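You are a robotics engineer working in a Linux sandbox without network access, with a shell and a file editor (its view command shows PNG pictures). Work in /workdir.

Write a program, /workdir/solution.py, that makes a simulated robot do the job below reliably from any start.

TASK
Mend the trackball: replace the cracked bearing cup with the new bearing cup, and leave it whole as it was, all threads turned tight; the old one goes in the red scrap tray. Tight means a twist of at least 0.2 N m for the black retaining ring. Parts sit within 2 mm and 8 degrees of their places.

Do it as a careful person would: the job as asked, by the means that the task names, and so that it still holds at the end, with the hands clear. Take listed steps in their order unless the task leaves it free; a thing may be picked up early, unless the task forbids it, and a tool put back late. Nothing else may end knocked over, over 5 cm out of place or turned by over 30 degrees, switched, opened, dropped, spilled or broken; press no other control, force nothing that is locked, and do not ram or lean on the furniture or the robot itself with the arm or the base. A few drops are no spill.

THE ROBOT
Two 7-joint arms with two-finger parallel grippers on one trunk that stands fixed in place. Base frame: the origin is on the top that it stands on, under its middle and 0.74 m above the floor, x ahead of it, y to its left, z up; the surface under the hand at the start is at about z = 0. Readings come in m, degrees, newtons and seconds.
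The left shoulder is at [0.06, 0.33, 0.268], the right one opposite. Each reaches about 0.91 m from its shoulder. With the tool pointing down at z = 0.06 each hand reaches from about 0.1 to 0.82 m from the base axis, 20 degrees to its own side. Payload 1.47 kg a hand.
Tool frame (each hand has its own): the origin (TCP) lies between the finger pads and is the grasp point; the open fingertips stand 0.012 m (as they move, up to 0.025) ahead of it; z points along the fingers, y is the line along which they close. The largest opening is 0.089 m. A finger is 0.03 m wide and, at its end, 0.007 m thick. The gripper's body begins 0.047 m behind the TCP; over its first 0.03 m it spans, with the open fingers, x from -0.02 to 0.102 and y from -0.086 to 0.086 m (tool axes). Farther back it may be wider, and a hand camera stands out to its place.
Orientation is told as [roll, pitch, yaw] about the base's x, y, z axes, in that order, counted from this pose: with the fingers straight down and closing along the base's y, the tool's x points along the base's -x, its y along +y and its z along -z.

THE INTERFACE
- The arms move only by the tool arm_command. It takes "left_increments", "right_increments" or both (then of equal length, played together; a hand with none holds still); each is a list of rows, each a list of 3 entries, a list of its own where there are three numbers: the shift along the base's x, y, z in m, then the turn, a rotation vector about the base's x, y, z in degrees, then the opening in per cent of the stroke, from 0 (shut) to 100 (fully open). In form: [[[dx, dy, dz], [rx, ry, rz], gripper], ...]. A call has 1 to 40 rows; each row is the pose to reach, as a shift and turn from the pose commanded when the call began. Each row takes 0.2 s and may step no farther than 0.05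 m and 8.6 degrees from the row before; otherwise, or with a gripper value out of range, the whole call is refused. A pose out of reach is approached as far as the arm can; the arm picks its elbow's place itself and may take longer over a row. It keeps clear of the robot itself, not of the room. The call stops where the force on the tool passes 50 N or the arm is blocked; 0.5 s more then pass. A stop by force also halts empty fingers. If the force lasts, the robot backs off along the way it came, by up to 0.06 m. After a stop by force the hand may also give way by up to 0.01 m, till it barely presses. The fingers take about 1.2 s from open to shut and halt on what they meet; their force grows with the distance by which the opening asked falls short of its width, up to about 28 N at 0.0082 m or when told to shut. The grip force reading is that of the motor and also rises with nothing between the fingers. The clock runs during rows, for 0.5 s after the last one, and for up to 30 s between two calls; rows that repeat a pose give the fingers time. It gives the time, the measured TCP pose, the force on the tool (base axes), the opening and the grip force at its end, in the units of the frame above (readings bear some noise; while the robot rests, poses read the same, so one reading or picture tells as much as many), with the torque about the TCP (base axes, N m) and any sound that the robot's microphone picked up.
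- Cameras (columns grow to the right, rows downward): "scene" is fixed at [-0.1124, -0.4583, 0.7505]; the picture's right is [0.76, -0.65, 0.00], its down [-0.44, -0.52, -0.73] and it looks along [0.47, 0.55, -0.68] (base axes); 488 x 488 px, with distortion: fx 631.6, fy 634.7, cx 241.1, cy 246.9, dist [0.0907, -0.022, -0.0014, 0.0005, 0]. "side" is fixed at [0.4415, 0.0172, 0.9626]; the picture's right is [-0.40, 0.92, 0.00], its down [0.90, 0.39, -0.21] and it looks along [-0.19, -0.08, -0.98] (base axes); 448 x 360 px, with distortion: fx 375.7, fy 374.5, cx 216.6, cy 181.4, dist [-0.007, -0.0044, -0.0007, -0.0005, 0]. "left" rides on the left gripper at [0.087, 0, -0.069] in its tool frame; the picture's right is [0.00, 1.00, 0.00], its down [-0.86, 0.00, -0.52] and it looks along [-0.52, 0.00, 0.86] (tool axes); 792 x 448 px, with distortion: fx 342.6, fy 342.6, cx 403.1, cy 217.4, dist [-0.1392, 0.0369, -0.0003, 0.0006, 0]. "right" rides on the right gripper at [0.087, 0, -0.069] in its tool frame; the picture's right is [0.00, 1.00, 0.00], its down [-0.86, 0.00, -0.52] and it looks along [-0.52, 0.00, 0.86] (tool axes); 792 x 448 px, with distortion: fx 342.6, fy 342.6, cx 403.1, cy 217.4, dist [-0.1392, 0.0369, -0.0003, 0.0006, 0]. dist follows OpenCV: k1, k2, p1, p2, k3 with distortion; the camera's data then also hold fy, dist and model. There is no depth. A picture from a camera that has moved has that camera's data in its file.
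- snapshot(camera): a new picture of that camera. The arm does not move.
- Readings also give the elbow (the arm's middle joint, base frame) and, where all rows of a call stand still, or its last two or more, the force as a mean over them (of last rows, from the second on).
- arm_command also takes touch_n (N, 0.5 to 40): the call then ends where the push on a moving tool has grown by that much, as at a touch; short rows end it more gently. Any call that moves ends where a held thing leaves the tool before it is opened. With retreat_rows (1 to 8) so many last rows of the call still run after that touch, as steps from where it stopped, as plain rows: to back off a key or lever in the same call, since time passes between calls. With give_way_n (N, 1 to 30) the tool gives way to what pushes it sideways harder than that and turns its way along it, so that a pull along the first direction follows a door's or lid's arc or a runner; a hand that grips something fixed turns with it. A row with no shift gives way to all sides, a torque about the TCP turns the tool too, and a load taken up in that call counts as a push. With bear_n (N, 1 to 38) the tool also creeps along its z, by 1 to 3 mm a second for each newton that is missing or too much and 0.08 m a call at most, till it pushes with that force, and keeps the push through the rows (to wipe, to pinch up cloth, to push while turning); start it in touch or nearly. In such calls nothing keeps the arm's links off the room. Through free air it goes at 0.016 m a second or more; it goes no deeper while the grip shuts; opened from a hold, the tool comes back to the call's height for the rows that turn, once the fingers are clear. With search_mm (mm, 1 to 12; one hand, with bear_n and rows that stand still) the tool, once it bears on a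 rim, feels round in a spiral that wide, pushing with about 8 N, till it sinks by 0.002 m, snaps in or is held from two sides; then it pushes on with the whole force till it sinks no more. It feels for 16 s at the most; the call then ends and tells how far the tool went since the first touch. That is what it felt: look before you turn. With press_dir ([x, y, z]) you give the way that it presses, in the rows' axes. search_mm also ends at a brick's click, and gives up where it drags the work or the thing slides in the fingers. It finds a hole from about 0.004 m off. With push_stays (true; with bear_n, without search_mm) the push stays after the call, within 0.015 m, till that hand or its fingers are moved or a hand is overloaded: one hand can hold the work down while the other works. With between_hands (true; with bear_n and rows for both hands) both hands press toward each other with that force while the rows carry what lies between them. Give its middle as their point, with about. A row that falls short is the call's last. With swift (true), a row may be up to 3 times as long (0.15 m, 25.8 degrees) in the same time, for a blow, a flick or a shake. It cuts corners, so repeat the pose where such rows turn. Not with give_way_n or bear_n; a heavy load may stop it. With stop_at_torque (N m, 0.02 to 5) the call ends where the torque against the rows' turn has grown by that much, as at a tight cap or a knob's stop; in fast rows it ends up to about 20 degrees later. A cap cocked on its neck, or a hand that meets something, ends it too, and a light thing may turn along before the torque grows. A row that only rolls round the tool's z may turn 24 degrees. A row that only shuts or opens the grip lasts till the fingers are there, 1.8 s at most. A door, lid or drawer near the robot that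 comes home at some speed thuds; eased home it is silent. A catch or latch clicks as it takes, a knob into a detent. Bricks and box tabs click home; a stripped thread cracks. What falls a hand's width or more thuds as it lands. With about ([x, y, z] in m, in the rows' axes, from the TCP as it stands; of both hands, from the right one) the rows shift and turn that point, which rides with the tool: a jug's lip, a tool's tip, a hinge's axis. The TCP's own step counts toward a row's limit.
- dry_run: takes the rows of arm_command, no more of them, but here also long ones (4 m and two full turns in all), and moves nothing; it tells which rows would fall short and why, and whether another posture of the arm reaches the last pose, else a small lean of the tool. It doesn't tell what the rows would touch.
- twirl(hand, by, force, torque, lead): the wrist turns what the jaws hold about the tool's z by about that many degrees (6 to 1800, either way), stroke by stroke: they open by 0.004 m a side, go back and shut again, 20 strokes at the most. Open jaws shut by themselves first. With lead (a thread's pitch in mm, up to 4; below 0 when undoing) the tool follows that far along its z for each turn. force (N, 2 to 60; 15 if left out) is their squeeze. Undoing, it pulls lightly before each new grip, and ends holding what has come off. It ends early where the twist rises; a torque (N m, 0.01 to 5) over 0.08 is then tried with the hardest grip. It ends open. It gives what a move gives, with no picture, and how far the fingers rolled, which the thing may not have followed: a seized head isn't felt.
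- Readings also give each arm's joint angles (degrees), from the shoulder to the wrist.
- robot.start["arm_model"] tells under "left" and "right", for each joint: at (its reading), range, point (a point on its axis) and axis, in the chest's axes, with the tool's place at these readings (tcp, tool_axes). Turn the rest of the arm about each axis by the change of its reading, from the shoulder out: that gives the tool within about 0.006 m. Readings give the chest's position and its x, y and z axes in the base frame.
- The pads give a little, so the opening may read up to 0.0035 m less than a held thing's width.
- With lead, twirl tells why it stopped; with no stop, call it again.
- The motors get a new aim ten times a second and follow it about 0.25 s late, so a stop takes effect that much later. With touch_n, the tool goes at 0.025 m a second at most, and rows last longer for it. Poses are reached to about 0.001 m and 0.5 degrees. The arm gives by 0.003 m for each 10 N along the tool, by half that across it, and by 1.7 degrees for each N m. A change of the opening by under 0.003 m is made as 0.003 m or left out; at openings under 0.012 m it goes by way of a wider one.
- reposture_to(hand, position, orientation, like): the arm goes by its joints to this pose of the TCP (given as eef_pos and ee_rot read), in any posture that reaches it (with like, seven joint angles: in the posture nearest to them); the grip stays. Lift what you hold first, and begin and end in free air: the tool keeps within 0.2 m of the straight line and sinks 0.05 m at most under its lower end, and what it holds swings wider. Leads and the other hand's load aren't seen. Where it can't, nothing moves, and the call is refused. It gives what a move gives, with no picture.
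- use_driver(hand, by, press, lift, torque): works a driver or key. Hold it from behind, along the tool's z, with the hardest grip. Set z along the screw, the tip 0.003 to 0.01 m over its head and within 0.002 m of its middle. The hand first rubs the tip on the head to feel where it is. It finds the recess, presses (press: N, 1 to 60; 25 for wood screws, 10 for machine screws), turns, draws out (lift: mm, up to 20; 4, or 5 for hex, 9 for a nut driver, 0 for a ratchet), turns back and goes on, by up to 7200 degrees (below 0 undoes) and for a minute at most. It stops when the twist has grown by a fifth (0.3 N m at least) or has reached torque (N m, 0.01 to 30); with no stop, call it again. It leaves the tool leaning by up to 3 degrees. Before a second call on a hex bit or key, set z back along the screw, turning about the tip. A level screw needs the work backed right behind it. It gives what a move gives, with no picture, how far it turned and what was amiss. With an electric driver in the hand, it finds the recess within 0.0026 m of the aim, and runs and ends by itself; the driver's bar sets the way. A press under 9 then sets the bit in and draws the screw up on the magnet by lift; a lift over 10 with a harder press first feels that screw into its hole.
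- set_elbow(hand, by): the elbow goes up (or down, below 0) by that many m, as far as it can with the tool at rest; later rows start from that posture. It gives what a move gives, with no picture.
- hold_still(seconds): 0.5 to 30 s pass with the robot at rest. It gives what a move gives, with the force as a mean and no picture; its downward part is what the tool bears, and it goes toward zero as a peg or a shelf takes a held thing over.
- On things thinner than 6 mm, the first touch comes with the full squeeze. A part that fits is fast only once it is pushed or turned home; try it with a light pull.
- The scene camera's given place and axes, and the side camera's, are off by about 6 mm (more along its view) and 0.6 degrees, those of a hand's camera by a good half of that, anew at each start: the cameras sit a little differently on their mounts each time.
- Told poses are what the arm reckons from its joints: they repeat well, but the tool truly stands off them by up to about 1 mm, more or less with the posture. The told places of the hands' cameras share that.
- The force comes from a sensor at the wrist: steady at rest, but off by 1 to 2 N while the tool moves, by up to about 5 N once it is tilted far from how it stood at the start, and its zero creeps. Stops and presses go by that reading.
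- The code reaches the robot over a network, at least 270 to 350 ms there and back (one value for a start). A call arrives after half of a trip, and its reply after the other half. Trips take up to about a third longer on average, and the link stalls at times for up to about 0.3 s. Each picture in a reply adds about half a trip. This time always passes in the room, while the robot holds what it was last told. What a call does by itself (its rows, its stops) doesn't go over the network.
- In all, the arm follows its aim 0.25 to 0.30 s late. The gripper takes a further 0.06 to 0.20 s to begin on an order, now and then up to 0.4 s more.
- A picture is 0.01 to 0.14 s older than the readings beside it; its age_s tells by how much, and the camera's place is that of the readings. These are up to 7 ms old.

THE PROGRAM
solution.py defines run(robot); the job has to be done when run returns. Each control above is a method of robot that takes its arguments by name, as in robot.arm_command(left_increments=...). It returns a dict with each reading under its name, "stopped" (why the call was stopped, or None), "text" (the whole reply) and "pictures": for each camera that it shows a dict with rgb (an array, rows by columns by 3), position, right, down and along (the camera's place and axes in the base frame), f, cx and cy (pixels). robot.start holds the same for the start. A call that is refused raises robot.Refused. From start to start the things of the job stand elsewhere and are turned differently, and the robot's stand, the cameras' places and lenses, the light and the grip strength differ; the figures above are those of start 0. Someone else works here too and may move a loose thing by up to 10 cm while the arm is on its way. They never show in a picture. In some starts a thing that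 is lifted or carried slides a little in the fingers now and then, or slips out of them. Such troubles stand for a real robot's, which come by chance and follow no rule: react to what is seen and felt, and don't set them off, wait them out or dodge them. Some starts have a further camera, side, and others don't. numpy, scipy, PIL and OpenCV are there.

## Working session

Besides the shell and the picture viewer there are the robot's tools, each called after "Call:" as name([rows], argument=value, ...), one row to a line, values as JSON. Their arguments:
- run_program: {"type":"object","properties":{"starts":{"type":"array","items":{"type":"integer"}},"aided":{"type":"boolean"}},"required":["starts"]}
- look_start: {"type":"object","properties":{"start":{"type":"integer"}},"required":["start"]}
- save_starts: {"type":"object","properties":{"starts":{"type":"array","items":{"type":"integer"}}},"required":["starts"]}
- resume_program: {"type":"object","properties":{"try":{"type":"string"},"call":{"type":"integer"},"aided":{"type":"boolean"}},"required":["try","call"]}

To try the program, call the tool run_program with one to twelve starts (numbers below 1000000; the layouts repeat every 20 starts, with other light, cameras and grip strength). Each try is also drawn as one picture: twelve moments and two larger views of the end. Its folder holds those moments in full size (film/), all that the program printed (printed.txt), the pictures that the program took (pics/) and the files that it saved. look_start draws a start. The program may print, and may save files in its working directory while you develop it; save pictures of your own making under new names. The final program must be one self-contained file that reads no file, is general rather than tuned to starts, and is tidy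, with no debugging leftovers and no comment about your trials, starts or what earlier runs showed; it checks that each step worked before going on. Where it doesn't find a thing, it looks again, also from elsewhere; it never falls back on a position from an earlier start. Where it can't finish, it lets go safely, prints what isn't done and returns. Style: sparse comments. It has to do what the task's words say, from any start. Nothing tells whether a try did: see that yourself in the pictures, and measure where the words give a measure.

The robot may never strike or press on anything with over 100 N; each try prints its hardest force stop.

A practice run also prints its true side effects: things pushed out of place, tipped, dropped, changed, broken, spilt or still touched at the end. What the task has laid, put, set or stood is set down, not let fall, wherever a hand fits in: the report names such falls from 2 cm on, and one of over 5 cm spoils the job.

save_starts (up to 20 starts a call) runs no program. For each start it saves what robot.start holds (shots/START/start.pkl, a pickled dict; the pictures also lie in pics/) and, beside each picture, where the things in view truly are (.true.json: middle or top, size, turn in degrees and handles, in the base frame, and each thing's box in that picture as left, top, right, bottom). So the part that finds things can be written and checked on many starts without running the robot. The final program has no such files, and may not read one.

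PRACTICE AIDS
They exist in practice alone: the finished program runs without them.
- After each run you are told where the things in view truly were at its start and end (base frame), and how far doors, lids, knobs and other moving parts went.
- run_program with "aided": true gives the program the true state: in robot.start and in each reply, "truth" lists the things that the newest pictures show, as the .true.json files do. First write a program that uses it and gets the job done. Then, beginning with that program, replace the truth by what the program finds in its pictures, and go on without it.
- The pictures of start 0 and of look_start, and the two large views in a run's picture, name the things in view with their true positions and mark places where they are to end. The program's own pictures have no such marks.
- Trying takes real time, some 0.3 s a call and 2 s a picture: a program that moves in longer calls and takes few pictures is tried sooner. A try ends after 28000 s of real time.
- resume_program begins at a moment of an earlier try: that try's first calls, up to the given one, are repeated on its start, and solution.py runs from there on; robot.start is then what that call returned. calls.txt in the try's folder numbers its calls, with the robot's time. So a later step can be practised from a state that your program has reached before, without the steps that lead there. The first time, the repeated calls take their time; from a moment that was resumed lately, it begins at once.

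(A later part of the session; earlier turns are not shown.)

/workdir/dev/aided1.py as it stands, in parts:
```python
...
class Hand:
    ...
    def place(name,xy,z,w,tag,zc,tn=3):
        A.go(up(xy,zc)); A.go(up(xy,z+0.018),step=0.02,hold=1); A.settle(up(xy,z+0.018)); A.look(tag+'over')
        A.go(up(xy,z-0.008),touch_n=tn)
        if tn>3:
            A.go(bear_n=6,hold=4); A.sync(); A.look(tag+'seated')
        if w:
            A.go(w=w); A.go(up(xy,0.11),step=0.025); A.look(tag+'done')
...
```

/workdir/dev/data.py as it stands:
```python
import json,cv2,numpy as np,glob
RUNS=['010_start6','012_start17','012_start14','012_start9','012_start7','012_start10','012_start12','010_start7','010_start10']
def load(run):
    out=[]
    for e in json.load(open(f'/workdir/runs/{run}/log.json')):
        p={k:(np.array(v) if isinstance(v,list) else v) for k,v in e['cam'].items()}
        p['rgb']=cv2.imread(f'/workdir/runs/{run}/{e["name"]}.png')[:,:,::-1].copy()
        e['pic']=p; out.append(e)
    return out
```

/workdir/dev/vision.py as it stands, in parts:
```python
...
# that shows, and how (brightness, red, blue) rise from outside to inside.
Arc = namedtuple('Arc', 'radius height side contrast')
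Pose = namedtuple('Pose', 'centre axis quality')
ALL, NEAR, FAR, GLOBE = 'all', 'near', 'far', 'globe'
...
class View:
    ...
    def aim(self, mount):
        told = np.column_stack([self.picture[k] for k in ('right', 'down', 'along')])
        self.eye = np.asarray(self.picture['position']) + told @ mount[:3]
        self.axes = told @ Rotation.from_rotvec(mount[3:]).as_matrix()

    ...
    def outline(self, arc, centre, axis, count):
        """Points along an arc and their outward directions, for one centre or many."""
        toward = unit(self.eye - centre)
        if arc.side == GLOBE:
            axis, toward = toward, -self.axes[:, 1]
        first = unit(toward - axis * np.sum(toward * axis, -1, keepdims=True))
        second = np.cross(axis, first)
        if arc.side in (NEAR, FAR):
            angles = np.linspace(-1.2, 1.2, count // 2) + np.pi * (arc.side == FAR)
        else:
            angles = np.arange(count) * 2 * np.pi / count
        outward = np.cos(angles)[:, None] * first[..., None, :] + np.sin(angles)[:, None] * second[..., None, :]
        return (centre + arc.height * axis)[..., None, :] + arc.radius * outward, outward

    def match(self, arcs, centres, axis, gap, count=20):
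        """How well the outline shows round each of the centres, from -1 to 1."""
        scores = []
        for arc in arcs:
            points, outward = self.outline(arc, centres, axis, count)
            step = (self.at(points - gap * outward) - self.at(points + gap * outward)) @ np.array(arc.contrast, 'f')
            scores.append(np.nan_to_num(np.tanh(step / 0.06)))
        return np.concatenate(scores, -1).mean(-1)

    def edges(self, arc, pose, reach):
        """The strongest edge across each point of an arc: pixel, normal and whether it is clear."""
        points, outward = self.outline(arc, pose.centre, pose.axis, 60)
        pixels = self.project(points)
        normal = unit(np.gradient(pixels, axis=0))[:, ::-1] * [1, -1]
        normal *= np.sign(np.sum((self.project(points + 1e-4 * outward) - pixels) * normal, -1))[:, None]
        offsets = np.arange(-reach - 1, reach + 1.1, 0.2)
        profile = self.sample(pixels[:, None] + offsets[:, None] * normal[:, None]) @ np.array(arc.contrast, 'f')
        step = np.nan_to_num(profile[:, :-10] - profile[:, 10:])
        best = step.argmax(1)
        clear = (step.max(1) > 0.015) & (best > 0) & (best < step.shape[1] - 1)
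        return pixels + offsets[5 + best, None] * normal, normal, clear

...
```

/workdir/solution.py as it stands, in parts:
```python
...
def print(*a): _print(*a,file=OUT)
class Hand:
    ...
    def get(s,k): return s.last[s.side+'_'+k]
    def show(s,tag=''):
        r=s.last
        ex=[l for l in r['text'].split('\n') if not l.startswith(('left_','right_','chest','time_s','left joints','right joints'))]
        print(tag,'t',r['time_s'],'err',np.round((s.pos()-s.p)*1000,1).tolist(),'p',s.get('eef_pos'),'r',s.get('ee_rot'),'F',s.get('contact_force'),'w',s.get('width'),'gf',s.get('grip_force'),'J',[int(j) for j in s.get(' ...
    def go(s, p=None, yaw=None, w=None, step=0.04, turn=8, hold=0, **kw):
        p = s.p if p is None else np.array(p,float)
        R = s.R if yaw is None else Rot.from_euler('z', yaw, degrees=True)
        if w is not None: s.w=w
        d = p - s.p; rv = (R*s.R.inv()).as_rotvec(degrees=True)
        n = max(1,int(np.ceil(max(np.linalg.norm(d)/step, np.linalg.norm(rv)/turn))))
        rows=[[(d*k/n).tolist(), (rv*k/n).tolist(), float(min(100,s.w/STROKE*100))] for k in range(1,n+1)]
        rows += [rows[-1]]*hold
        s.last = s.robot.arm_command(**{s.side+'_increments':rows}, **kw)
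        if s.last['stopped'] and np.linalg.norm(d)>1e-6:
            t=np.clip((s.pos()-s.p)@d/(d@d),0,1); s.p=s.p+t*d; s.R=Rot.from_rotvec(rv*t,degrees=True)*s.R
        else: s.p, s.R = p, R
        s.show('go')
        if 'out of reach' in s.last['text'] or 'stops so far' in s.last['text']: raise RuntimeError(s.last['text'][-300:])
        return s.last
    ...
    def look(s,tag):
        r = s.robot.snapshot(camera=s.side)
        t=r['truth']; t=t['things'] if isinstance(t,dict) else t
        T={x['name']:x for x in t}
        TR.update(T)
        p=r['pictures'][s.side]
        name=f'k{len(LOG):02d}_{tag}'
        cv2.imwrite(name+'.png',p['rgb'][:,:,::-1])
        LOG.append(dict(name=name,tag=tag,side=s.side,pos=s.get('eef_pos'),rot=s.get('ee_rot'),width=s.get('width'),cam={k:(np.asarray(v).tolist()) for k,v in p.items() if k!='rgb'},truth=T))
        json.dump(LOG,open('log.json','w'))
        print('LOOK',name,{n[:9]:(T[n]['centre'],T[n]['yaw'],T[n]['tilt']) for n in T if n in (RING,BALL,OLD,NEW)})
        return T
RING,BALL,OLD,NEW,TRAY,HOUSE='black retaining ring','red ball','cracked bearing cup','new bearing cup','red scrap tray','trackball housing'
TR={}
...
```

View /workdir/v/a.png

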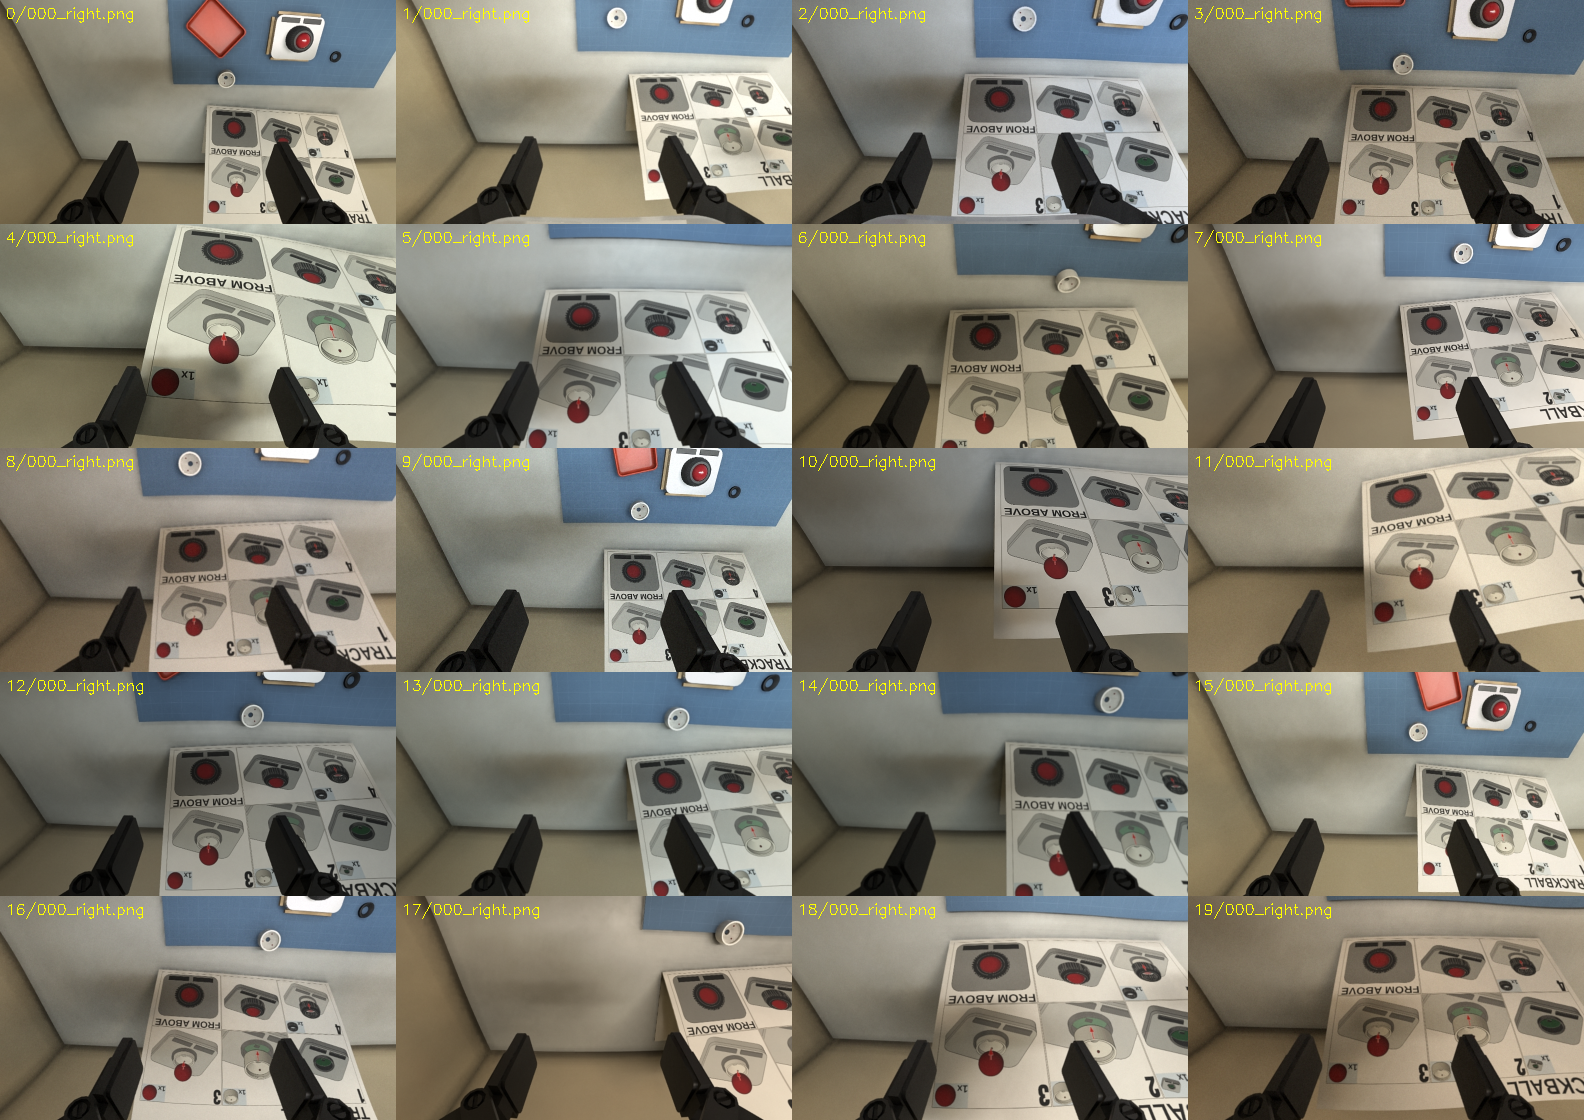

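```bash
cd /workdir && cat > dev/core.py <<'E'
"""Mend the trackball with the right hand and its camera.

Ring off, ball onto its rest, cracked cup into the scrap tray, new cup in, ball in, ring on.
"""
from collections import namedtuple

import cv2
import numpy as np
from scipy.ndimage import distance_transform_edt, maximum_filter
from scipy.optimize import least_squares
from scipy.spatial.transform import Rotation

STROKE = 0.0888
SHOULDERS = {'left': (0.06, 0.33), 'right': (0.06, -0.33)}
UP = np.array([0.0, 0.0, 1.0])

TABLE, BOARD, TRAY_FLOOR, BALL_REST, HOUSING = 0.0, 0.010, 0.014, 0.012, 0.030
HOUSING_SIZE = (0.112, 0.130)
TRAVEL = 0.10
SURVEY_HEIGHT = 0.29
CARRY, OVER_BALL = 0.052, 0.072  # the underside of a carried part
VIEW_LEAD = 0.035
TIGHTEN = 0.4
ATTEMPTS = 5

# A round part is known by the arcs of its outline: radius, height over its middle, the side
# that shows, and how (brightness, red, blue) rise from outside to inside.
Arc = namedtuple('Arc', 'radius height side contrast')
ALL, NEAR, FAR, GLOBE = 'all', 'near', 'far', 'globe'
RING_ARCS = (Arc(0.0168, 0.013, ALL, (-1, 1, 1)), Arc(0.0212, 0.013, ALL, (2, 0, 0)),
             Arc(0.029, -0.0107, NEAR, (-1, 0, -1)), Arc(0.0267, 0.007, FAR, (-1, 0, -1)))
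BALL_ARCS = (Arc(0.0164, 0.0, GLOBE, (0, 1, 0)),)
CUP_ARCS = (Arc(0.0211, 0.0105, ALL, (1, 0, -0.5)), Arc(0.0183, 0.0105, ALL, (-2, 0, 0)),
            Arc(0.0047, -0.0055, ALL, (-1, 0, 1)), Arc(0.0211, -0.0105, NEAR, (0.5, 0, -1)))
REST_ARCS = (Arc(0.007, 0.0, ALL, (1, 0, 1)), Arc(0.0141, 0.003, ALL, (-1, 0, -1)))
COLLAR_ARCS = (Arc(0.0246, -0.007, NEAR, (-1, 0, 0)), Arc(0.0246, 0.0, FAR, (-1, 0, 0)))
COLLAR_TOP = 0.037
BEADS = Arc(0.0135, 0.003, ALL, None)

# The colour along the arc must lie between low and high.
Tint = namedtuple('Tint', 'arc low high')
BLACK = Tint(Arc(0.024, 0.009, ALL, None), (0, -0.08, -0.08), (0.7, 0.08, 0.09))
RED = Tint(Arc(0.009, 0.0, GLOBE, None), (0, 0.2, -1), (2, 1, 0))
WHITE = Tint(Arc(0.0196, 0.0105, ALL, None), (0.35, -0.06, -0.055), (2, 0.06, 0.07))
TAN = Tint(Arc(0.0196, 0.0105, ALL, None), (0.3, -0.03, -0.3), (2, 0.15, -0.055))

# seated: height of the middle in the trackball; grip: height of the TCP over the middle.
Part = namedtuple('Part', 'name arcs tint width height seated grip opening')
RING = Part('retaining ring', RING_ARCS, BLACK, 0.058, 0.026, 0.043, 0.013, 0.070)
BALL = Part('ball', BALL_ARCS, RED, 0.034, 0.034, 0.049, 0.0215, 0.043)
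OLD_CUP = Part('cracked cup', CUP_ARCS, TAN, 0.042, 0.021, 0.0345, 0.0275, 0.050)
NEW_CUP = Part('new cup', CUP_ARCS, WHITE, 0.042, 0.021, 0.0345, 0.0275, 0.051)

Pose = namedtuple('Pose', 'centre axis quality')
LEVEL = ((0.0, 0.0),)
TILTS = LEVEL + ((0.0, 0.4), (0.0, -0.4), (0.4, 0.0), (-0.4, 0.0))


class Setback(Exception):
    """A step went wrong and may be tried again."""


class Unfinished(Exception):
    """The job cannot go on."""


def unit(v):
    return v / np.linalg.norm(v, axis=-1, keepdims=True)


def at_height(point, z):
    return np.array([point[0], point[1], z], float)


def apart(a, b):
    return np.linalg.norm(np.asarray(a)[..., :2] - np.asarray(b)[..., :2], axis=-1)


def turned(points, yaw):
    return Rotation.from_euler('z', yaw, degrees=True).apply(points)


def leaning(tilt):
    return Rotation.from_rotvec([tilt[0], tilt[1], 0.0]).apply(UP)


def upright(pose):
    return pose.axis[2] > np.cos(np.radians(6))


def level_grid(around, reach, step):
    dx, dy = (np.arange(-r, r + 1e-9, step) for r in np.broadcast_to(reach, 2))
    return np.stack(np.meshgrid(dx, dy, [0.0], indexing='ij'), -1)[:, :, 0] + around


class View:
    """A picture of the hand camera, as brightness, red and blue."""

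    def __init__(self, picture, mount, cast):
        self.picture = picture
        self.aim(mount)
        r, g, b = cv2.split(cv2.GaussianBlur(picture['rgb'].astype(np.float32), (0, 0), 0.8))
        total = r + g + b + 30
        self.colours = cv2.merge([np.sqrt(total / 765), (r - g) / total, (b - r) / total]) - np.float32(cast)

    def aim(self, mount):
        told = np.column_stack([self.picture[k] for k in ('right', 'down', 'along')])
        self.eye = np.asarray(self.picture['position']) + told @ mount[:3]
        self.axes = told @ Rotation.from_rotvec(mount[3:]).as_matrix()

    def project(self, points):
        p = self.picture
        q = (points - self.eye) @ self.axes
        x, y = (np.clip(q[..., k] / np.maximum(q[..., 2], 1e-3), -2, 2) for k in (0, 1))
        k1, k2, p1, p2, k3 = p.get('dist', np.zeros(5))
        r2 = x * x + y * y
        radial = 1 + r2 * (k1 + r2 * (k2 + r2 * k3))
        return np.stack([p['cx'] + p['f'] * (x * radial + 2 * p1 * x * y + p2 * (r2 + 2 * x * x)),
                         p['cy'] + p.get('fy', p['f']) * (y * radial + p1 * (r2 + 2 * y * y) + 2 * p2 * x * y)], -1)

    def sample(self, pixels):
        """Colours at pixels; NaN outside the picture."""
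        flat = pixels.reshape(-1, pixels.shape[-2], 2).astype(np.float32)
        chunks = [cv2.remap(self.colours, flat[k:k + 30000], None, cv2.INTER_LINEAR, borderValue=(np.nan,) * 3)
                  for k in range(0, len(flat), 30000)]
        return np.concatenate(chunks).reshape(pixels.shape[:-1] + (3,))

    def at(self, points):
        return self.sample(self.project(points))

    def outline(self, arc, centre, axis, count):
        """Points along an arc and their outward directions, for one centre or many."""
        toward = unit(self.eye - centre)
        if arc.side == GLOBE:
            axis, toward = toward, -self.axes[:, 1]
        first = unit(toward - axis * np.sum(toward * axis, -1, keepdims=True) + 1e-9)
        second = np.cross(axis, first)
        if arc.side in (NEAR, FAR):
            angles = np.linspace(-1.2, 1.2, count // 2) + np.pi * (arc.side == FAR)
        else:
            angles = np.arange(count) * 2 * np.pi / count
        outward = np.cos(angles)[:, None] * first[..., None, :] + np.sin(angles)[:, None] * second[..., None, :]
        return (centre + arc.height * axis)[..., None, :] + arc.radius * outward, outward

    def tinted(self, tint, centre, axis=UP):
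        colours = self.at(self.outline(tint.arc, centre, axis, 10)[0])
        return np.all((colours > tint.low) & (colours < tint.high), -1).mean(-1) > 0.55

    def match(self, arcs, centres, axis, gap):
        """How well the outline shows round each of the centres, from -1 to 1."""
        scores = []
        for arc in arcs:
            points, outward = self.outline(arc, centres, axis, 20)
            rise = (self.at(points - gap * outward) - self.at(points + gap * outward)) @ np.float32(arc.contrast)
            scores.append(np.nan_to_num(np.tanh(rise / 0.06)))
        return np.concatenate(scores, -1).mean(-1)

    def search(self, arcs, tint, around, reach, step, heights=None, tilts=LEVEL):
        """Separate matches near a point, the best first."""
        grid = level_grid(around, reach, step)
        variants = [(z, leaning(tilt)) for z in heights or [around[2]] for tilt in tilts]
        scores = np.zeros((len(variants),) + grid.shape[:2])
        for score, (z, axis) in zip(scores, variants):
            grid[..., 2] = z
            likely = self.tinted(tint, grid, axis) if tint else np.ones(score.shape, bool)
            if likely.any():
                score[likely] = self.match(arcs, grid[likely], axis, max(0.75 * step, 0.0008))
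        best = scores.max(0)
        found = []
        for i, j in np.argwhere((best == maximum_filter(best, int(0.03 / step))) & (best > 0.2)):
            z, axis = variants[scores[:, i, j].argmax()]
            found.append(Pose(at_height(grid[i, j], z), axis, best[i, j]))
        return sorted(found, key=lambda pose: -pose.quality)

    def edges(self, arc, pose, reach):
        """The strongest edge across each point of an arc: pixel, normal and whether it is clear."""
        points, outward = self.outline(arc, pose.centre, pose.axis, 60)
        pixels = self.project(points)
        normal = unit(np.gradient(pixels, axis=0) + 1e-9)[:, ::-1] * [1, -1]
        normal *= np.sign(np.sum((self.project(points + 1e-4 * outward) - pixels) * normal, -1))[:, None]
        offsets = np.arange(-reach - 1, reach + 1.1, 0.2)
        profile = self.sample(pixels[:, None] + offsets[:, None] * normal[:, None]) @ np.float32(arc.contrast)
        rise = np.nan_to_num(profile[:, :-10] - profile[:, 10:])
        best = rise.argmax(1)
        clear = (rise.max(1) > 0.015) & (best > 0) & (best < rise.shape[1] - 1)
        return pixels + offsets[5 + best, None] * normal, normal, clear

    def misfit(self, arcs, pose, found):
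        return np.concatenate([
            np.sum((self.project(self.outline(arc, pose.centre, pose.axis, 60)[0]) - pixels) * normal, -1)[clear]
            for arc, (pixels, normal, clear) in zip(arcs, found)])

    def refine(self, arcs, pose, rise=1e-6, lean=1e-6):
        """Fit a pose to the edges; its height and tilt may change by about rise and lean."""
        start = np.r_[pose.centre, np.arcsin([-pose.axis[1], pose.axis[0]])]
        slack = np.array([0.01, 0.01, rise, lean, lean])

        def posed(change):
            values = start + change * slack
            return Pose(values[:3], leaning(values[3:]), 0.0)

        change = np.zeros(5)
        for reach in (5, 3, 2, 2):
            found = [self.edges(arc, posed(change), reach) for arc in arcs]
            change = least_squares(lambda c: np.r_[self.misfit(arcs, posed(c), found), c], change,
                                   loss='cauchy', f_scale=0.3 * reach, max_nfev=10).x
        hits = np.sum(np.abs(self.misfit(arcs, posed(change), found)) < 1.0)
        return posed(change)._replace(quality=hits / sum(len(clear) for _, _, clear in found))

    def locate(self, part, near):
        """A part's pose in a close view, or None."""
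        supports = [z + part.height / 2 for z in (TABLE, BOARD, TRAY_FLOOR, HOUSING)] + [part.seated]
        found = self.search(part.arcs, part.tint, near, 0.04, 0.0015)
        if not found or found[0].quality < 0.6:
            found = self.search(part.arcs, part.tint, near, 0.04, 0.0015, supports, LEVEL if part is BALL else TILTS)
        if not found:
            return None
        pose = self.refine(part.arcs, found[0], rise=0.005, lean=0.2)
        if pose.quality < 0.5 or not self.tinted(part.tint, pose.centre, pose.axis):
            return None
        doubt = 0.005 if part is BALL else 0.002
        for z in [near[2]] + sorted(supports, key=lambda z: abs(z - pose.centre[2])):
            if upright(pose) and abs(z - pose.centre[2]) < doubt:
                ray = pose.centre - self.eye
                return self.refine(part.arcs, Pose(self.eye + ray * (z - self.eye[2]) / ray[2], UP, 0.0))
        return pose

    def bead_angle(self, centre):
        """Where a cup's three red beads stand, in degrees."""
        points, outward = self.outline(BEADS, centre, UP, 120)
        red = np.nan_to_num(self.at(points + np.linspace(-0.002, 0.002, 5)[:, None, None] * outward)[..., 1]).max(0)
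        red = np.maximum(red - np.median(red) - 0.03, 0)
        return np.degrees(np.angle(np.sum(red * (outward[:, 0] + 1j * outward[:, 1]) ** 3))) / 3

    def tray(self, around):
        """The scrap tray as a rectangle (middle, sides, yaw), or None."""
        step = 0.002
        grid = level_grid(at_height(around, 0.024), (0.25, 0.4), step)
        red = (self.at(grid)[..., 1] > 0.13).astype(np.uint8)
        for contour in cv2.findContours(red, cv2.RETR_EXTERNAL, cv2.CHAIN_APPROX_NONE)[0]:
            points = grid[contour[:, 0, 1], contour[:, 0, 0], :2]
            middle, sides, yaw = cv2.minAreaRect(np.float32(1000 * points))
            if 72 < min(sides) < 100 and 98 < max(sides) < 128:
                return at_height(np.array(middle) / 1000, TRAY_FLOOR), np.array(sides) / 1000, yaw
        return None

    def free_spots(self, around):
        """Bare places on the blue board, the roomiest and nearest first."""
        step = 0.003
        grid = level_grid(at_height(around, BOARD), (0.15, 0.3), step)
        room = distance_transform_edt(self.at(grid)[..., 2] > 0.06) * step
        usable = (room > 0.032) & (grid[..., 0] > 0.25) & (grid[..., 1] < 0.33)
        merit = np.minimum(room, 0.05) - 0.05 * apart(grid, around)
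        return grid[usable][np.argsort(-merit[usable])]


def mount_error(views, poses):
    """How the camera sits on its mount, from views of the seated ring; None if they disagree."""
    slack = np.r_[0.003, 0.003, 0.005, [0.006] * 3, 0.05, 0.05]
    found = [[view.edges(arc, pose, 2) for arc in RING_ARCS] for view, pose in zip(views, poses)]
    centre = at_height(np.mean([pose.centre for pose in poses], 0), RING.seated)

    def errors(change):
        values = change * slack
        pose = Pose(centre + np.r_[values[6:], 0], UP, 0.0)
        for view in views:
            view.aim(values[:6])
        return np.concatenate([view.misfit(RING_ARCS, pose, f) for view, f in zip(views, found)] + [2 * change])

    fit = least_squares(errors, least_squares(errors, np.zeros(8)).x, loss='cauchy', f_scale=0.6)
    return (fit.x * slack)[:6] if np.median(np.abs(fit.fun)) < 0.6 and np.abs(fit.x[:6]).max() < 5 else None


def outside(points, middle, sides, yaw):
    """How far points lie outside a rectangle; below zero inside it."""
    return (np.abs(turned(points - middle, -yaw)[..., :2]) - np.asarray(sides) / 2).max(-1)


class Arm:
    """One arm, with its fingers pointing down."""

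    def __init__(self, robot, side):
        self.robot, self.side = robot, side
        self.reply = robot.start
        self.opening = STROKE

    def read(self, name):
        return np.array(self.reply[f'{self.side}_{name}'], float)

    @property
    def position(self):
        return self.read('eef_pos')

    @property
    def yaw(self):
        """The hand's yaw, with the whole turns that the wrist is wound by."""
        wrist = self.read('joint angles')[6] + 180
        rough = self.bearing(self.position) + (wrist if self.side == 'left' else -wrist)
        return rough + (self.read('ee_rot')[2] - rough + 180) % 360 - 180

    def bearing(self, point):
        x, y = np.asarray(point[:2]) - SHOULDERS[self.side]
        return np.degrees(np.arctan2(y, x))

    def shift(self, offset, turn=(0, 0, 0), step=0.04, rests=1, **options):
        """Move in a straight line; tells whether a touch that was asked for ended the move."""
        offset, turn = np.array(offset, float), np.array(turn, float)
        count = max(1, int(np.ceil(max(np.linalg.norm(offset) / step, np.linalg.norm(turn) / 8))))
        rows = [[(offset * k / count).tolist(), (turn * k / count).tolist(), 100 * (self.opening / STROKE)]
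                for k in range(1, count + 1)]
        self.reply = self.robot.arm_command(**{f'{self.side}_increments': rows + rows[-1:] * rests}, **options)
        stopped = self.reply['stopped']
        if 'out of reach' in self.reply['text']:
            raise Setback('a place is out of reach')
        if stopped and 'as much as was asked' not in stopped:
            raise Setback(stopped)
        return bool(stopped)

    def move(self, target, yaw=None, step=0.04):
        yaw = self.yaw if yaw is None else yaw
        for legs in range(int(abs(yaw - self.yaw) // 150) + 1, 0, -1):
            wanted = Rotation.from_euler('z', self.yaw + (yaw - self.yaw) / legs, degrees=True)
            turn = wanted * Rotation.from_euler('xyz', self.read('ee_rot'), degrees=True).inv()
            self.shift((target - self.position) / legs, turn.as_rotvec(degrees=True), step)

    def settle(self, target):
        for _ in range(3):
            error = target - self.position
            if np.linalg.norm(error[:2]) < 0.0004 and abs(error[2]) < 0.0008:
                break
            self.shift(error)

    def rise(self, z, step=0.025):
        if z > self.position[2] + 0.003:
            self.shift((z - self.position[2]) * UP, step=step)

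    def lower(self, z, touch):
        return self.shift((z - self.position[2]) * UP, touch_n=touch)

    def grip(self, opening):
        self.opening = opening
        self.shift((0, 0, 0))

    def raise_elbow(self):
        if abs(self.read('joint angles')[2]) > 50:
            self.reply = self.robot.set_elbow(hand=self.side, by=0.15)

    def twirl(self, by, torque):
        """Turn what the fingers hold along a 2 mm thread; gives the angle and why it stopped."""
        self.reply = self.robot.twirl(hand=self.side, by=by, force=30, torque=torque, lead=np.sign(by) * 2.0)
        return abs(float(self.reply['fingers rolled'])), self.reply['stopped'] or ''


class Job:
    def __init__(self, robot):
        self.robot = robot
        self.arm = Arm(robot, 'right')
        self.mount, self.cast = np.zeros(6), np.zeros(3)
        self.seat = self.tray = self.rest = self.held = self.view = None
        self.places, self.spots = {}, []
        self.old_beads = self.new_beads = None

    # Seeing

    def look(self, position=None, yaw=0):
        if position is not None:
            self.arm.rise(TRAVEL)
            self.arm.move(position, yaw)
            self.arm.raise_elbow()
        self.view = View(self.robot.snapshot(camera='right')['pictures']['right'], self.mount, self.cast)
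        return self.view

    def look_at(self, point, height=TRAVEL, yaw=0):
        return self.look(at_height(point, height) + turned([VIEW_LEAD, 0, 0], yaw), yaw)

    def surveys(self):
        """Views of the board from high up, each from another place."""
        middle = 0.05 if self.seat is None else self.seat[1] - 0.04
        for x, y in ((0.24, middle), (0.33, middle - 0.13), (0.33, middle + 0.16), (0.38, middle)):
            yield self.look(at_height((x, y), SURVEY_HEIGHT))

    def inspect(self, part, near):
        """Look closely at where a part should be; gives its pose or None."""
        # The leaflet stands just beyond the board: go there only for a part that is really seen.
        aim = np.minimum(near, (self.seat[0] + 0.135, 1, 1))
        for _ in range(3):
            pose = self.look_at(aim).locate(part, near)
            if pose is None:
                self.places.pop(part, None)
                return None
            self.places[part] = near = pose.centre
            if apart(near, aim) < 0.01:
                break
            aim = near
        return pose

    def find(self, part):
        pose = self.inspect(part, self.places[part]) if part in self.places else None
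        if pose:
            return pose
        heights = [z + part.height / 2 for z in (TABLE, BOARD, HOUSING)]
        for view in self.surveys():
            self.tray = view.tray(self.seat) or self.tray
            for tilts in (LEVEL, TILTS[1:]):
                guesses = view.search(part.arcs, part.tint, self.seat + (0.04, 0, 0), (0.18, 0.36), 0.002, heights, tilts)
                for guess in guesses[:2]:
                    if guess.quality > (0.5 if tilts is LEVEL else 0.3):
                        pose = self.inspect(part, guess.centre)
                        if pose:
                            return pose
        raise Unfinished(f'the {part.name} is nowhere to be seen')

    def calibrate(self, centre):
        """Look at the ring from three sides to learn the camera's error; tells whether that worked."""
        views, poses = [], []
        for height, yaw in ((0.15, 0), (TRAVEL, -120), (TRAVEL, 0)):
            view = self.look_at(centre, height, yaw)
            found = view.search(RING_ARCS, BLACK, centre, 0.025, 0.0015, [RING.seated + z for z in (-0.007, 0, 0.007)])
            pose = view.refine(RING_ARCS, found[0], rise=0.005) if found else None
            if pose is None or pose.quality < 0.55:
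                return False
            views.append(view)
            poses.append(pose)
        mount = mount_error(views, poses)
        if mount is None:
            return False
        self.mount = mount
        view.aim(mount)
        pose = view.locate(RING, centre)
        if pose:
            self.seat = at_height(pose.centre, 0)
            self.places = {part: at_height(self.seat, part.seated) for part in (RING, BALL, OLD_CUP)}
        return pose is not None

    def find_trackball(self):
        for view in self.surveys():
            self.cast = self.cast + np.median(view.colours, (0, 1)) * (0, 1, 1)
            view = View(view.picture, self.mount, self.cast)
            for guess in view.search(RING_ARCS, BLACK, np.array([0.28, 0.05, RING.seated]), (0.12, 0.35), 0.002)[:3]:
                if view.tinted(RED, at_height(guess.centre, 0.056)) and self.calibrate(guess.centre):
                    return
        raise Unfinished('the trackball is nowhere to be seen')

    def find_tray(self):
        for view in self.surveys():
            self.tray = view.tray(self.seat)
            if self.tray:
                return view
        raise Unfinished('the scrap tray is nowhere to be seen')

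    def find_rest(self):
        for view in self.surveys():
            for guess in view.search(REST_ARCS, None, at_height(self.seat, BOARD), (0.11, 0.28), 0.002)[:1]:
                close = self.look_at(guess.centre)
                for match in close.search(REST_ARCS, None, guess.centre, 0.015, 0.001)[:1]:
                    if match.quality > 0.7:
                        self.rest = close.refine(REST_ARCS, match).centre
                        return
        raise Unfinished('the ball rest is nowhere to be seen')

    def take_stock(self):
        self.clear_the_way()
        self.find_trackball()
        view = self.find_tray()
        self.spots = view.free_spots(self.seat)
        self.find_rest()
        self.find(NEW_CUP)

    # Handling

    def clear_the_way(self):
        idle = Arm(self.robot, 'left')
        idle.rise(0.38, step=0.04)
        aside = np.array([0.36, 0.58, 0.40])
        idle.move(aside, idle.yaw + idle.bearing(aside) - idle.bearing(idle.position))
        self.arm.rise(0.35, step=0.04)
        self.arm.move(np.array([0.30, 0.0, 0.35]), 0)

    def room(self, points, part):
        """The least distance from points to the things that stand round a part."""
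        gaps = [outside(points, self.seat, HOUSING_SIZE, 0)]
        gaps += [outside(points, *self.tray)] if self.tray else []
        gaps += [apart(points, place) - other.width / 2 for other, place in self.places.items() if other is not part]
        return np.min(gaps, 0)

    def grasp_yaw(self, part, centre):
        if self.room(centre, part) < 0:
            return 0
        reach = part.opening / 2 + 0.008
        fingers = [(x, y, 0) for x in (-0.015, 0, 0.015) for y in (-reach, reach)]
        return max((0, -30, -60, -90), key=lambda yaw: min(0.004, self.room(centre + turned(fingers, yaw), part).min()))

    def check_hold(self):
        if abs(self.arm.read('width') - self.held.width + 0.001) > 0.0035:
            raise Setback(f'the {self.held.name} is not in the fingers as it should be')

    def grasp(self, part, pose):
        arm, target = self.arm, pose.centre + part.grip * UP
        arm.opening = part.opening
        arm.move(target + 0.025 * UP, self.grasp_yaw(part, pose.centre))
        arm.settle(target + 0.025 * UP)
        if arm.lower(target[2], touch=5) and arm.position[2] > target[2] + 0.002:
            raise Setback(f'the fingers met something over the {part.name}')
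        arm.settle(at_height(target, max(target[2], arm.position[2] - 0.0005)))
        arm.grip(0)
        self.held = part
        self.check_hold()

    def unscrew(self):
        for torque in (1.0, 1.0, 1.5):
            if 'come off' in self.arm.twirl(-720, torque)[1]:
                return self.check_hold()
        self.held = None
        raise Setback('the ring does not come off')

    def fetch(self, part):
        """Take a part; one that leans is first stood on the board and taken anew."""
        for _ in range(2):
            pose = self.find(part)
            if part is OLD_CUP and self.old_beads is None:
                self.old_beads = self.view.bead_angle(pose.centre)
            beads = self.view.bead_angle(pose.centre)
            self.grasp(part, pose)
            self.new_beads = beads - self.arm.yaw
            if part is RING and apart(pose.centre, self.seat) < 0.005:
                self.unscrew()
            if upright(pose) or part is OLD_CUP:
                return
            self.park()
        raise Setback(f'the {part.name} does not stand straight')

    def carry(self, goal, yaw=0):
        """Take the held part to over a place, no higher than need be."""
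        arm, part = self.arm, self.held
        hang = part.grip + part.height / 2
        high = (OVER_BALL if part is RING else CARRY) + hang
        leaving, coming = apart(arm.position, self.seat) < 0.05, apart(goal, self.seat) < 0.05
        arm.rise(high if leaving else CARRY + hang, step=0.015)
        self.check_hold()
        if part is RING and leaving != coming:
            far = goal if leaving else arm.position
            self.travel(at_height(self.seat + 0.055 * unit(at_height(far - self.seat, 0)), high), yaw)
        self.travel(at_height(goal, high if coming else CARRY + hang), yaw)

    def travel(self, target, yaw):
        self.places[self.held] = at_height(target, BOARD + self.held.height / 2)
        self.arm.move(target, yaw, step=0.03)
        self.check_hold()

    def set_down(self, goal, yaw=0):
        """Lower the held part till it touches; gives how far it then is over the goal."""
        arm, part = self.arm, self.held
        self.carry(goal, yaw)
        target = goal + part.grip * UP
        arm.move(target + 0.018 * UP, step=0.02)
        arm.settle(target + 0.018 * UP)
        self.places[part] = goal
        arm.lower(target[2] - 0.016, touch=3)
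        self.check_hold()
        return arm.position[2] - target[2]

    def release(self):
        part, self.held = self.held, None
        self.arm.grip(part.opening)
        self.arm.rise(TRAVEL)

    def stand(self, spot, floor):
        """Leave the held part on a surface; gives its pose as seen afterwards, or None."""
        part, goal = self.held, at_height(spot, floor + self.held.height / 2)
        if self.set_down(goal) > 0.009:
            raise Setback(f'something is under the {part.name}')
        self.release()
        return self.inspect(part, goal)

    def park(self):
        part = self.held
        if part is BALL:
            return self.stand(self.rest, BALL_REST)
        free = [spot for spot in self.spots if self.room(spot, part) > 0.042 and apart(spot, self.rest) > 0.07]
        if not free:
            raise Unfinished(f'there is no room to put the {part.name} down')
        try:
            return self.stand(free[0], BOARD)
        except Setback:
            self.spots = [spot for spot in self.spots if apart(spot, free[0]) > 0.04]
            raise

    def recover(self):
        """Get the hand empty and clear, setting down what it still holds."""
        for _ in range(3):
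            try:
                if self.held and abs(self.arm.read('width') - self.held.width + 0.001) < 0.0035:
                    self.park()
                else:
                    self.held = None
                    self.arm.grip(min(STROKE, max(self.arm.read('width') + 0.008, 0.05)))
                return self.arm.rise(TRAVEL)
            except Setback:
                continue
        raise Unfinished('the hand cannot get clear')

    def attempt(self, step):
        for _ in range(ATTEMPTS):
            try:
                return step()
            except Setback as setback:
                reason = setback
                self.recover()
        raise Unfinished(str(reason))

    # The steps

    def take_ring_off(self):
        self.fetch(RING)
        self.park()

    def take_ball_out(self):
        self.fetch(BALL)
        pose = self.park()
        if pose is None or apart(pose.centre, self.rest) > 0.005:
            raise Setback('the ball is not on its rest')

    def in_tray(self, pose):
        return pose is not None and outside(pose.centre, *self.tray) < -0.02 and pose.centre[2] < 0.03

    def scrap_old_cup(self):
        self.find_tray()
        self.fetch(OLD_CUP)
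        pose = self.stand(self.tray[0], TRAY_FLOOR)
        self.find_tray()
        if not self.in_tray(pose):
            raise Setback('the cracked cup is not in the tray')

    def is_seated(self, part):
        home = at_height(self.seat, part.seated)
        pose = self.inspect(part, home)
        return pose is not None and upright(pose) and np.linalg.norm(pose.centre - home) < 0.002

    def press_home(self, yaw=0):
        """Lower the held part into the trackball and bear on it; gives how far it stays over its place."""
        home = at_height(self.seat, self.held.seated)
        self.set_down(home, yaw)
        self.arm.shift((0, 0, 0), rests=4, bear_n=6)
        return self.arm.position[2] - self.held.grip - home[2]

    def fit_new_cup(self):
        view = self.look_at(self.seat)
        for match in view.search(COLLAR_ARCS, None, at_height(self.seat, COLLAR_TOP), 0.01, 0.001)[:1]:
            collar = view.refine(COLLAR_ARCS, match)
            if collar.quality > 0.8:
                self.seat = at_height(collar.centre, 0)
        self.fetch(NEW_CUP)
        if self.press_home((self.old_beads - self.new_beads + 80) % 120 - 80) > 0.008:
            raise Setback('the new cup does not go in')
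        self.release()
        if not self.is_seated(NEW_CUP):
            raise Setback('the new cup does not sit right')

    def put_ball_back(self):
        self.fetch(BALL)
        if self.set_down(at_height(self.seat, BALL.seated)) > 0.009:
            raise Setback('the ball does not go in')
        self.release()
        if not self.is_seated(BALL):
            raise Setback('the ball does not sit right')

    def screw_ring_on(self):
        self.fetch(RING)
        if self.press_home() > 0.012:
            raise Setback('the ring does not meet its thread')
        angle, stopped = self.arm.twirl(1080, TIGHTEN)
        self.held = None
        self.arm.grip(0.076)
        if not (self.is_seated(RING) and 'rose to the torque' in stopped and angle > 360):
            raise Setback('the ring is not tight on its thread')

    def check_scrap(self):
        self.find_tray()
        if not self.in_tray(self.find(OLD_CUP)):
            self.scrap_old_cup()

    def withdraw(self):
        self.recover()
        self.arm.rise(0.22)


def run(robot):
    job = Job(robot)
    steps = [('find the trackball and its parts', job.take_stock),
             ('take the ring off', job.take_ring_off),
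             ('take the ball out', job.take_ball_out),
             ('put the cracked cup in the scrap tray', job.scrap_old_cup),
             ('fit the new cup', job.fit_new_cup),
             ('put the ball back', job.put_ball_back),
             ('screw the ring on tight', job.screw_ring_on),
             ('check that the cracked cup is still in the tray', job.check_scrap)]
    try:
        while steps:
            job.attempt(steps[0][1])
            steps.pop(0)
        print('The trackball is mended.')
    except (Unfinished, robot.Refused) as reason:
        print(f'Stopped: {reason}. Not done:', '; '.join(name for name, _ in steps))
    try:
        job.withdraw()
    except (Setback, Unfinished, robot.Refused) as reason:
        print(f'The hand is not clear: {reason}')
E
cat > dev/hooks.py <<'E'


# ---- development harness (not part of the final file)
import traceback as _tb, json as _json
_OUT=open('out.txt','w',buffering=1)
def _log(*a): print(*a,file=_OUT)
_N={'black retaining ring':'ring','red ball':'ball','cracked bearing cup':'old','new bearing cup':'new','red scrap tray':'tray','trackball housing':'house','blue kit board':'board'}
class _Spy:
    def __init__(s,r): s.r=r; s.start=r.start; s.Refused=r.Refused; s.n=0; s.seen={}; s.pics=0; s.last=r.start
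    def __getattr__(s,name):
        f=getattr(s.r,name)
        def call(**kw):
            rep=f(**kw); s.n+=1
            if name=='snapshot':
                s.pics+=1
                t=rep.get('truth'); ch=[]
                if t:
                    for x in (t['things'] if isinstance(t,dict) else t):
                        if x['name'] in _N:
                            v=(x['centre'],x['yaw'],x['tilt'])
                            if s.seen.get(x['name'])!=v: ch.append(f"{_N[x['name']]}={v}"); s.seen[x['name']]=v
                _log(f'  #{s.n} SNAP',*ch)
            else:
                s.last=rep
                ex=[l[:200] for l in rep['text'].split('\n') if not l.startswith(('left_','right_','chest','time_s','left joints','right joints'))]
                o={k:v for k,v in kw.items() if 'increments' not in k}
                _log(f"  #{s.n} {name[:5]} {o or ''} t{rep['time_s']} p{rep['right_eef_pos']} r{rep['right_ee_rot']} F{rep['right_contact_force']} w{rep['right_width']} g{rep['right_grip_force']} J{[int(j) for j in rep['right_joint angles']]}",*ex)
            return rep
        return call
def _fmt(v):
    if isinstance(v,Pose): return f'Pose({np.round(v.centre,4).tolist()} tilt {np.round(np.degrees(np.arcsin(v.axis[:2]))).tolist()} q {v.quality:.2f})'
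    if isinstance(v,Part): return v.name
    if isinstance(v,np.ndarray): return str(np.round(v,4).tolist()) if v.size<8 else f'arr{v.shape}'
    if isinstance(v,(list,tuple)): return '['+', '.join(_fmt(x) for x in v[:3])+']' if not (v and isinstance(v[0],Arc)) and not isinstance(v,Tint) else '.'
    if isinstance(v,float): return f'{v:.4g}'
    return str(v)[:40]
def _wrap(owner,name,pre=False):
    f=getattr(owner,name)
    def g(self,*a,**k):
        if pre: _log(f'> {name}',*map(_fmt,a))
        r=f(self,*a,**k)
        if not pre or r is not None: _log(f'= {name}',*([_fmt(x) for x in a[:1] if isinstance(x,Part)]),'->',_fmt(r))
        return r
    setattr(owner,name,g)
for _n in ('locate','bead_angle','tray'): _wrap(View,_n)
for _n in ('take_stock','take_ring_off','take_ball_out','scrap_old_cup','fit_new_cup','put_ball_back','screw_ring_on','check_scrap','recover','park','grasp','set_down','press_home','find'): _wrap(Job,_n,True)
_search=View.search
def _s(self,arcs,tint,around,reach,*a,**k):
    r=_search(self,arcs,tint,around,reach,*a,**k)
    if np.max(reach)>0.1: _log('= search',_fmt(r))
    return r
View.search=_s
_me=mount_error
def mount_error(v,p):
    r=_me(v,p); _log('= mount',_fmt(r),[round(float(x.quality),2) for x in p]); return r
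def _init(self,*a):
    Exception.__init__(self,*a); _log('!!!',type(self).__name__,*a); print('!',str(a[0])[:100])
Setback.__init__=_init; Unfinished.__init__=_init
_run=run
def run(robot):
    try: _run(_Spy(robot))
    except Exception: _log(_tb.format_exc()); raise
E
cat > dev/build.sh <<'E'
#!/bin/sh
cd /workdir
if [ "$1" = final ]; then cp dev/core.py solution.py; else cat dev/core.py dev/hooks.py $1 > solution.py; fi
python3 -c "import ast;ast.parse(open('solution.py').read())" && wc -l solution.py
E
chmod +x dev/build.sh && dev/build.sh && cd dev && cat > t_bead.py <<'E'
from data import *; from core import *
import pickle
MM=pickle.load(open('mounts.pkl','rb'))
for run in RUNS[:5]:
    D=load(run); m,he=MM[run]
    cast=np.median(View(D[0]['pic'],m,0).colours,(0,1))*(0,1,1)
    H=np.array(D[0]['truth']['trackball housing']['centre'])
    for e in D:
        v=View(e['pic'],m,cast)
        if e['tag'] in('survey0',): 
            print(run,v.tray(H),e['truth']['red scrap tray']['centre'],np.round(v.free_spots(H)[:1]-H,3))
        if e['tag'] in('oldview','newview','newinview'):
            part=OLD_CUP if e['tag']=='oldview' else NEW_CUP; t=e['truth']['cracked bearing cup' if part is OLD_CUP else 'new bearing cup']
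            p=v.locate(part,np.array(t['centre'])-[0,0,0.0005])
            print('  ',e['tag'],np.round((p.centre-t['centre']-he)*1000,1),round(p.quality,2),np.round(p.axis,2),round((v.bead_angle(p.centre)-t['yaw'])%120,1))
E
python3 t_bead.py
```

```text
769 solution.py
010_start6 (array([ 0.26847211, -0.09271373,  0.014     ]), array([0.08657893, 0.11389397]), 37.5685920715332) [0.269, -0.093, 0.019] [[-0.021  0.114 -0.014]]
   oldview [-0.3 -0.6 -0.5] 0.74 [-0.  0.  1.] 119.3
   newview [ 0.4  0.3 -0.1] 0.8 [ 0.41 -0.    0.91] 1.2
   newview [ 0.2 -0.5 -0.5] 0.82 [-0.  0.  1.] 119.7
   newinview [ 0.2 -0.4 -0.5] 0.73 [-0. -0.  1.] 120.0
012_start17 (array([ 0.25 , -0.204,  0.014]), array([0.116, 0.086]), 90.0) [0.25, -0.205, 0.019] [[-0.021  0.114 -0.014]]
   oldview [-0.1 -0.4 -0.5] 0.76 [-0.  0.  1.] 119.3
   newview [ 0.1  0.3 -0.5] 0.86 [-0. -0.  1.] 0.0
   newinview [ 0.3  0.3 -0.5] 0.77 [-0.  0.  1.] 0.2
012_start14 (array([ 0.25 , -0.106,  0.014]), array([0.112, 0.086]), 90.0) [0.25, -0.105, 0.019] [[-0.015  0.114 -0.014]]
   oldview [-0.1  0.4 -0.5] 0.65 [-0. -0.  1.] 119.4
   newview [-0.2  0.2 -0.5] 0.8 [-0.  0.  1.] 0.6
   newinview [-0.7  0.4 -0.5] 0.68 [-0.  0.  1.] 0.8
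012_start9 (array([ 0.2510551, -0.081616 ,  0.014    ]), array([0.11157951, 0.08873997]), 12.87500286102295) [0.25, -0.082, 0.019] [[-0.018  0.114 -0.014]]
   oldview [-0.1  0.3 -0.5] 0.7 [-0. -0.  1.] 119.3
   newview [-0.2  0.  -0.5] 0.87 [-0. -0.  1.] 0.3
   newinview [-0.  -0.5 -0.5] 0.73 [-0. -0.  1.] 119.4
012_start7 (array([ 0.202, -0.206,  0.014]), array([0.116, 0.082]), 90.0) [0.2, -0.205, 0.019] [[ 0.006  0.177 -0.014]]
   oldview [-0.1  0.  -0.5] 0.74 [-0.  0.  1.] 119.6
   newview [-0.4  0.5 -0.5] 0.8 [-0.  0.  1.] 0.6
   newinview [-0.9  0.4 -0.5] 0.75 [-0. -0.  1.] 0.3
```

Call:
run_program(starts=[0,7], aided=true)

```text
start 0: the program ran to its end; ended at 323 s after 149 calls; force stops 0; side effects: none; picture: runs/014_start0/film.png
truly, at the start (base frame, m): new bearing cup middle [0.399, -0.155, 0.021], turned 105.0 degrees; red ball middle [0.295, 0.0, 0.049], turned -90.0 degrees; black retaining ring middle [0.295, 0.0, 0.043], turned -90.0 degrees; cracked bearing cup middle [0.295, 0.0, 0.035], turned -90.0 degrees; scrap tray top [0.282, -0.185, 0.014], turned -132.0 degrees; red scrap tray middle [0.282, -0.185, 0.019], turned -132.0 degrees; leaflet middle [0.597, 0.002, 0.133], turned -94.0 degrees; trackball housing middle [0.295, 0.0, 0.024], turned -90.0 degrees; blue kit board middle [0.305, 0.0, 0.009], turned -90.0 degrees
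truly, at the end (base frame, m): new bearing cup middle [0.295, 0.0, 0.035], turned 29.0 degrees; red ball middle [0.295, 0.0, 0.049], turned -92.0 degrees; black retaining ring middle [0.295, 0.0, 0.043], turned -93.0 degrees; cracked bearing cup middle [0.28, -0.186, 0.025], turned -89.0 degrees; scrap tray top [0.282, -0.185, 0.014], turned -132.0 degrees; red scrap tray middle [0.282, -0.185, 0.019], turned -132.0 degrees; trackball housing middle [0.295, 0.0, 0.024], turned -91.0 degrees; blue kit board middle [0.305, 0.0, 0.009], turned -90.0 degrees; leaflet middle [0.597, 0.002, 0.133], turned -94.0 degrees; second keyboard half middle [0.248, 0.637, 0.021], turned -90.0 degrees
The trackball is mended.

start 7: the program ran to its end; ended at 318 s after 145 calls; force stops 0; side effects: none; picture: runs/014_start7/film.png
truly, at the start (base frame, m): new bearing cup middle [0.314, -0.121, 0.021], turned 137.0 degrees; red ball middle [0.245, 0.0, 0.049], turned -90.0 degrees; black retaining ring middle [0.245, 0.0, 0.043], turned -90.0 degrees; scrap tray top [0.2, -0.205, 0.014], turned -90.0 degrees; leaflet middle [0.517, -0.035, 0.133], turned -84.0 degrees; trackball housing middle [0.245, 0.0, 0.024], turned -90.0 degrees; blue kit board middle [0.255, 0.0, 0.009], turned -90.0 degrees; red scrap tray middle [0.2, -0.205, 0.019], turned -90.0 degrees
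truly, at the end (base frame, m): new bearing cup middle [0.245, 0.0, 0.035], turned 148.0 degrees; red ball middle [0.245, 0.0, 0.049], turned -92.0 degrees; black retaining ring middle [0.245, 0.0, 0.043], turned -93.0 degrees; cracked bearing cup middle [0.204, -0.206, 0.025], turned -89.0 degrees; scrap tray top [0.2, -0.205, 0.014], turned -90.0 degrees; red scrap tray middle [0.2, -0.205, 0.019], turned -90.0 degrees; trackball housing middle [0.245, 0.0, 0.024], turned -91.0 degrees; blue kit board middle [0.255, 0.0, 0.009], turned -90.0 degrees; leaflet middle [0.517, -0.035, 0.133], turned -84.0 degrees
The trackball is mended.
```

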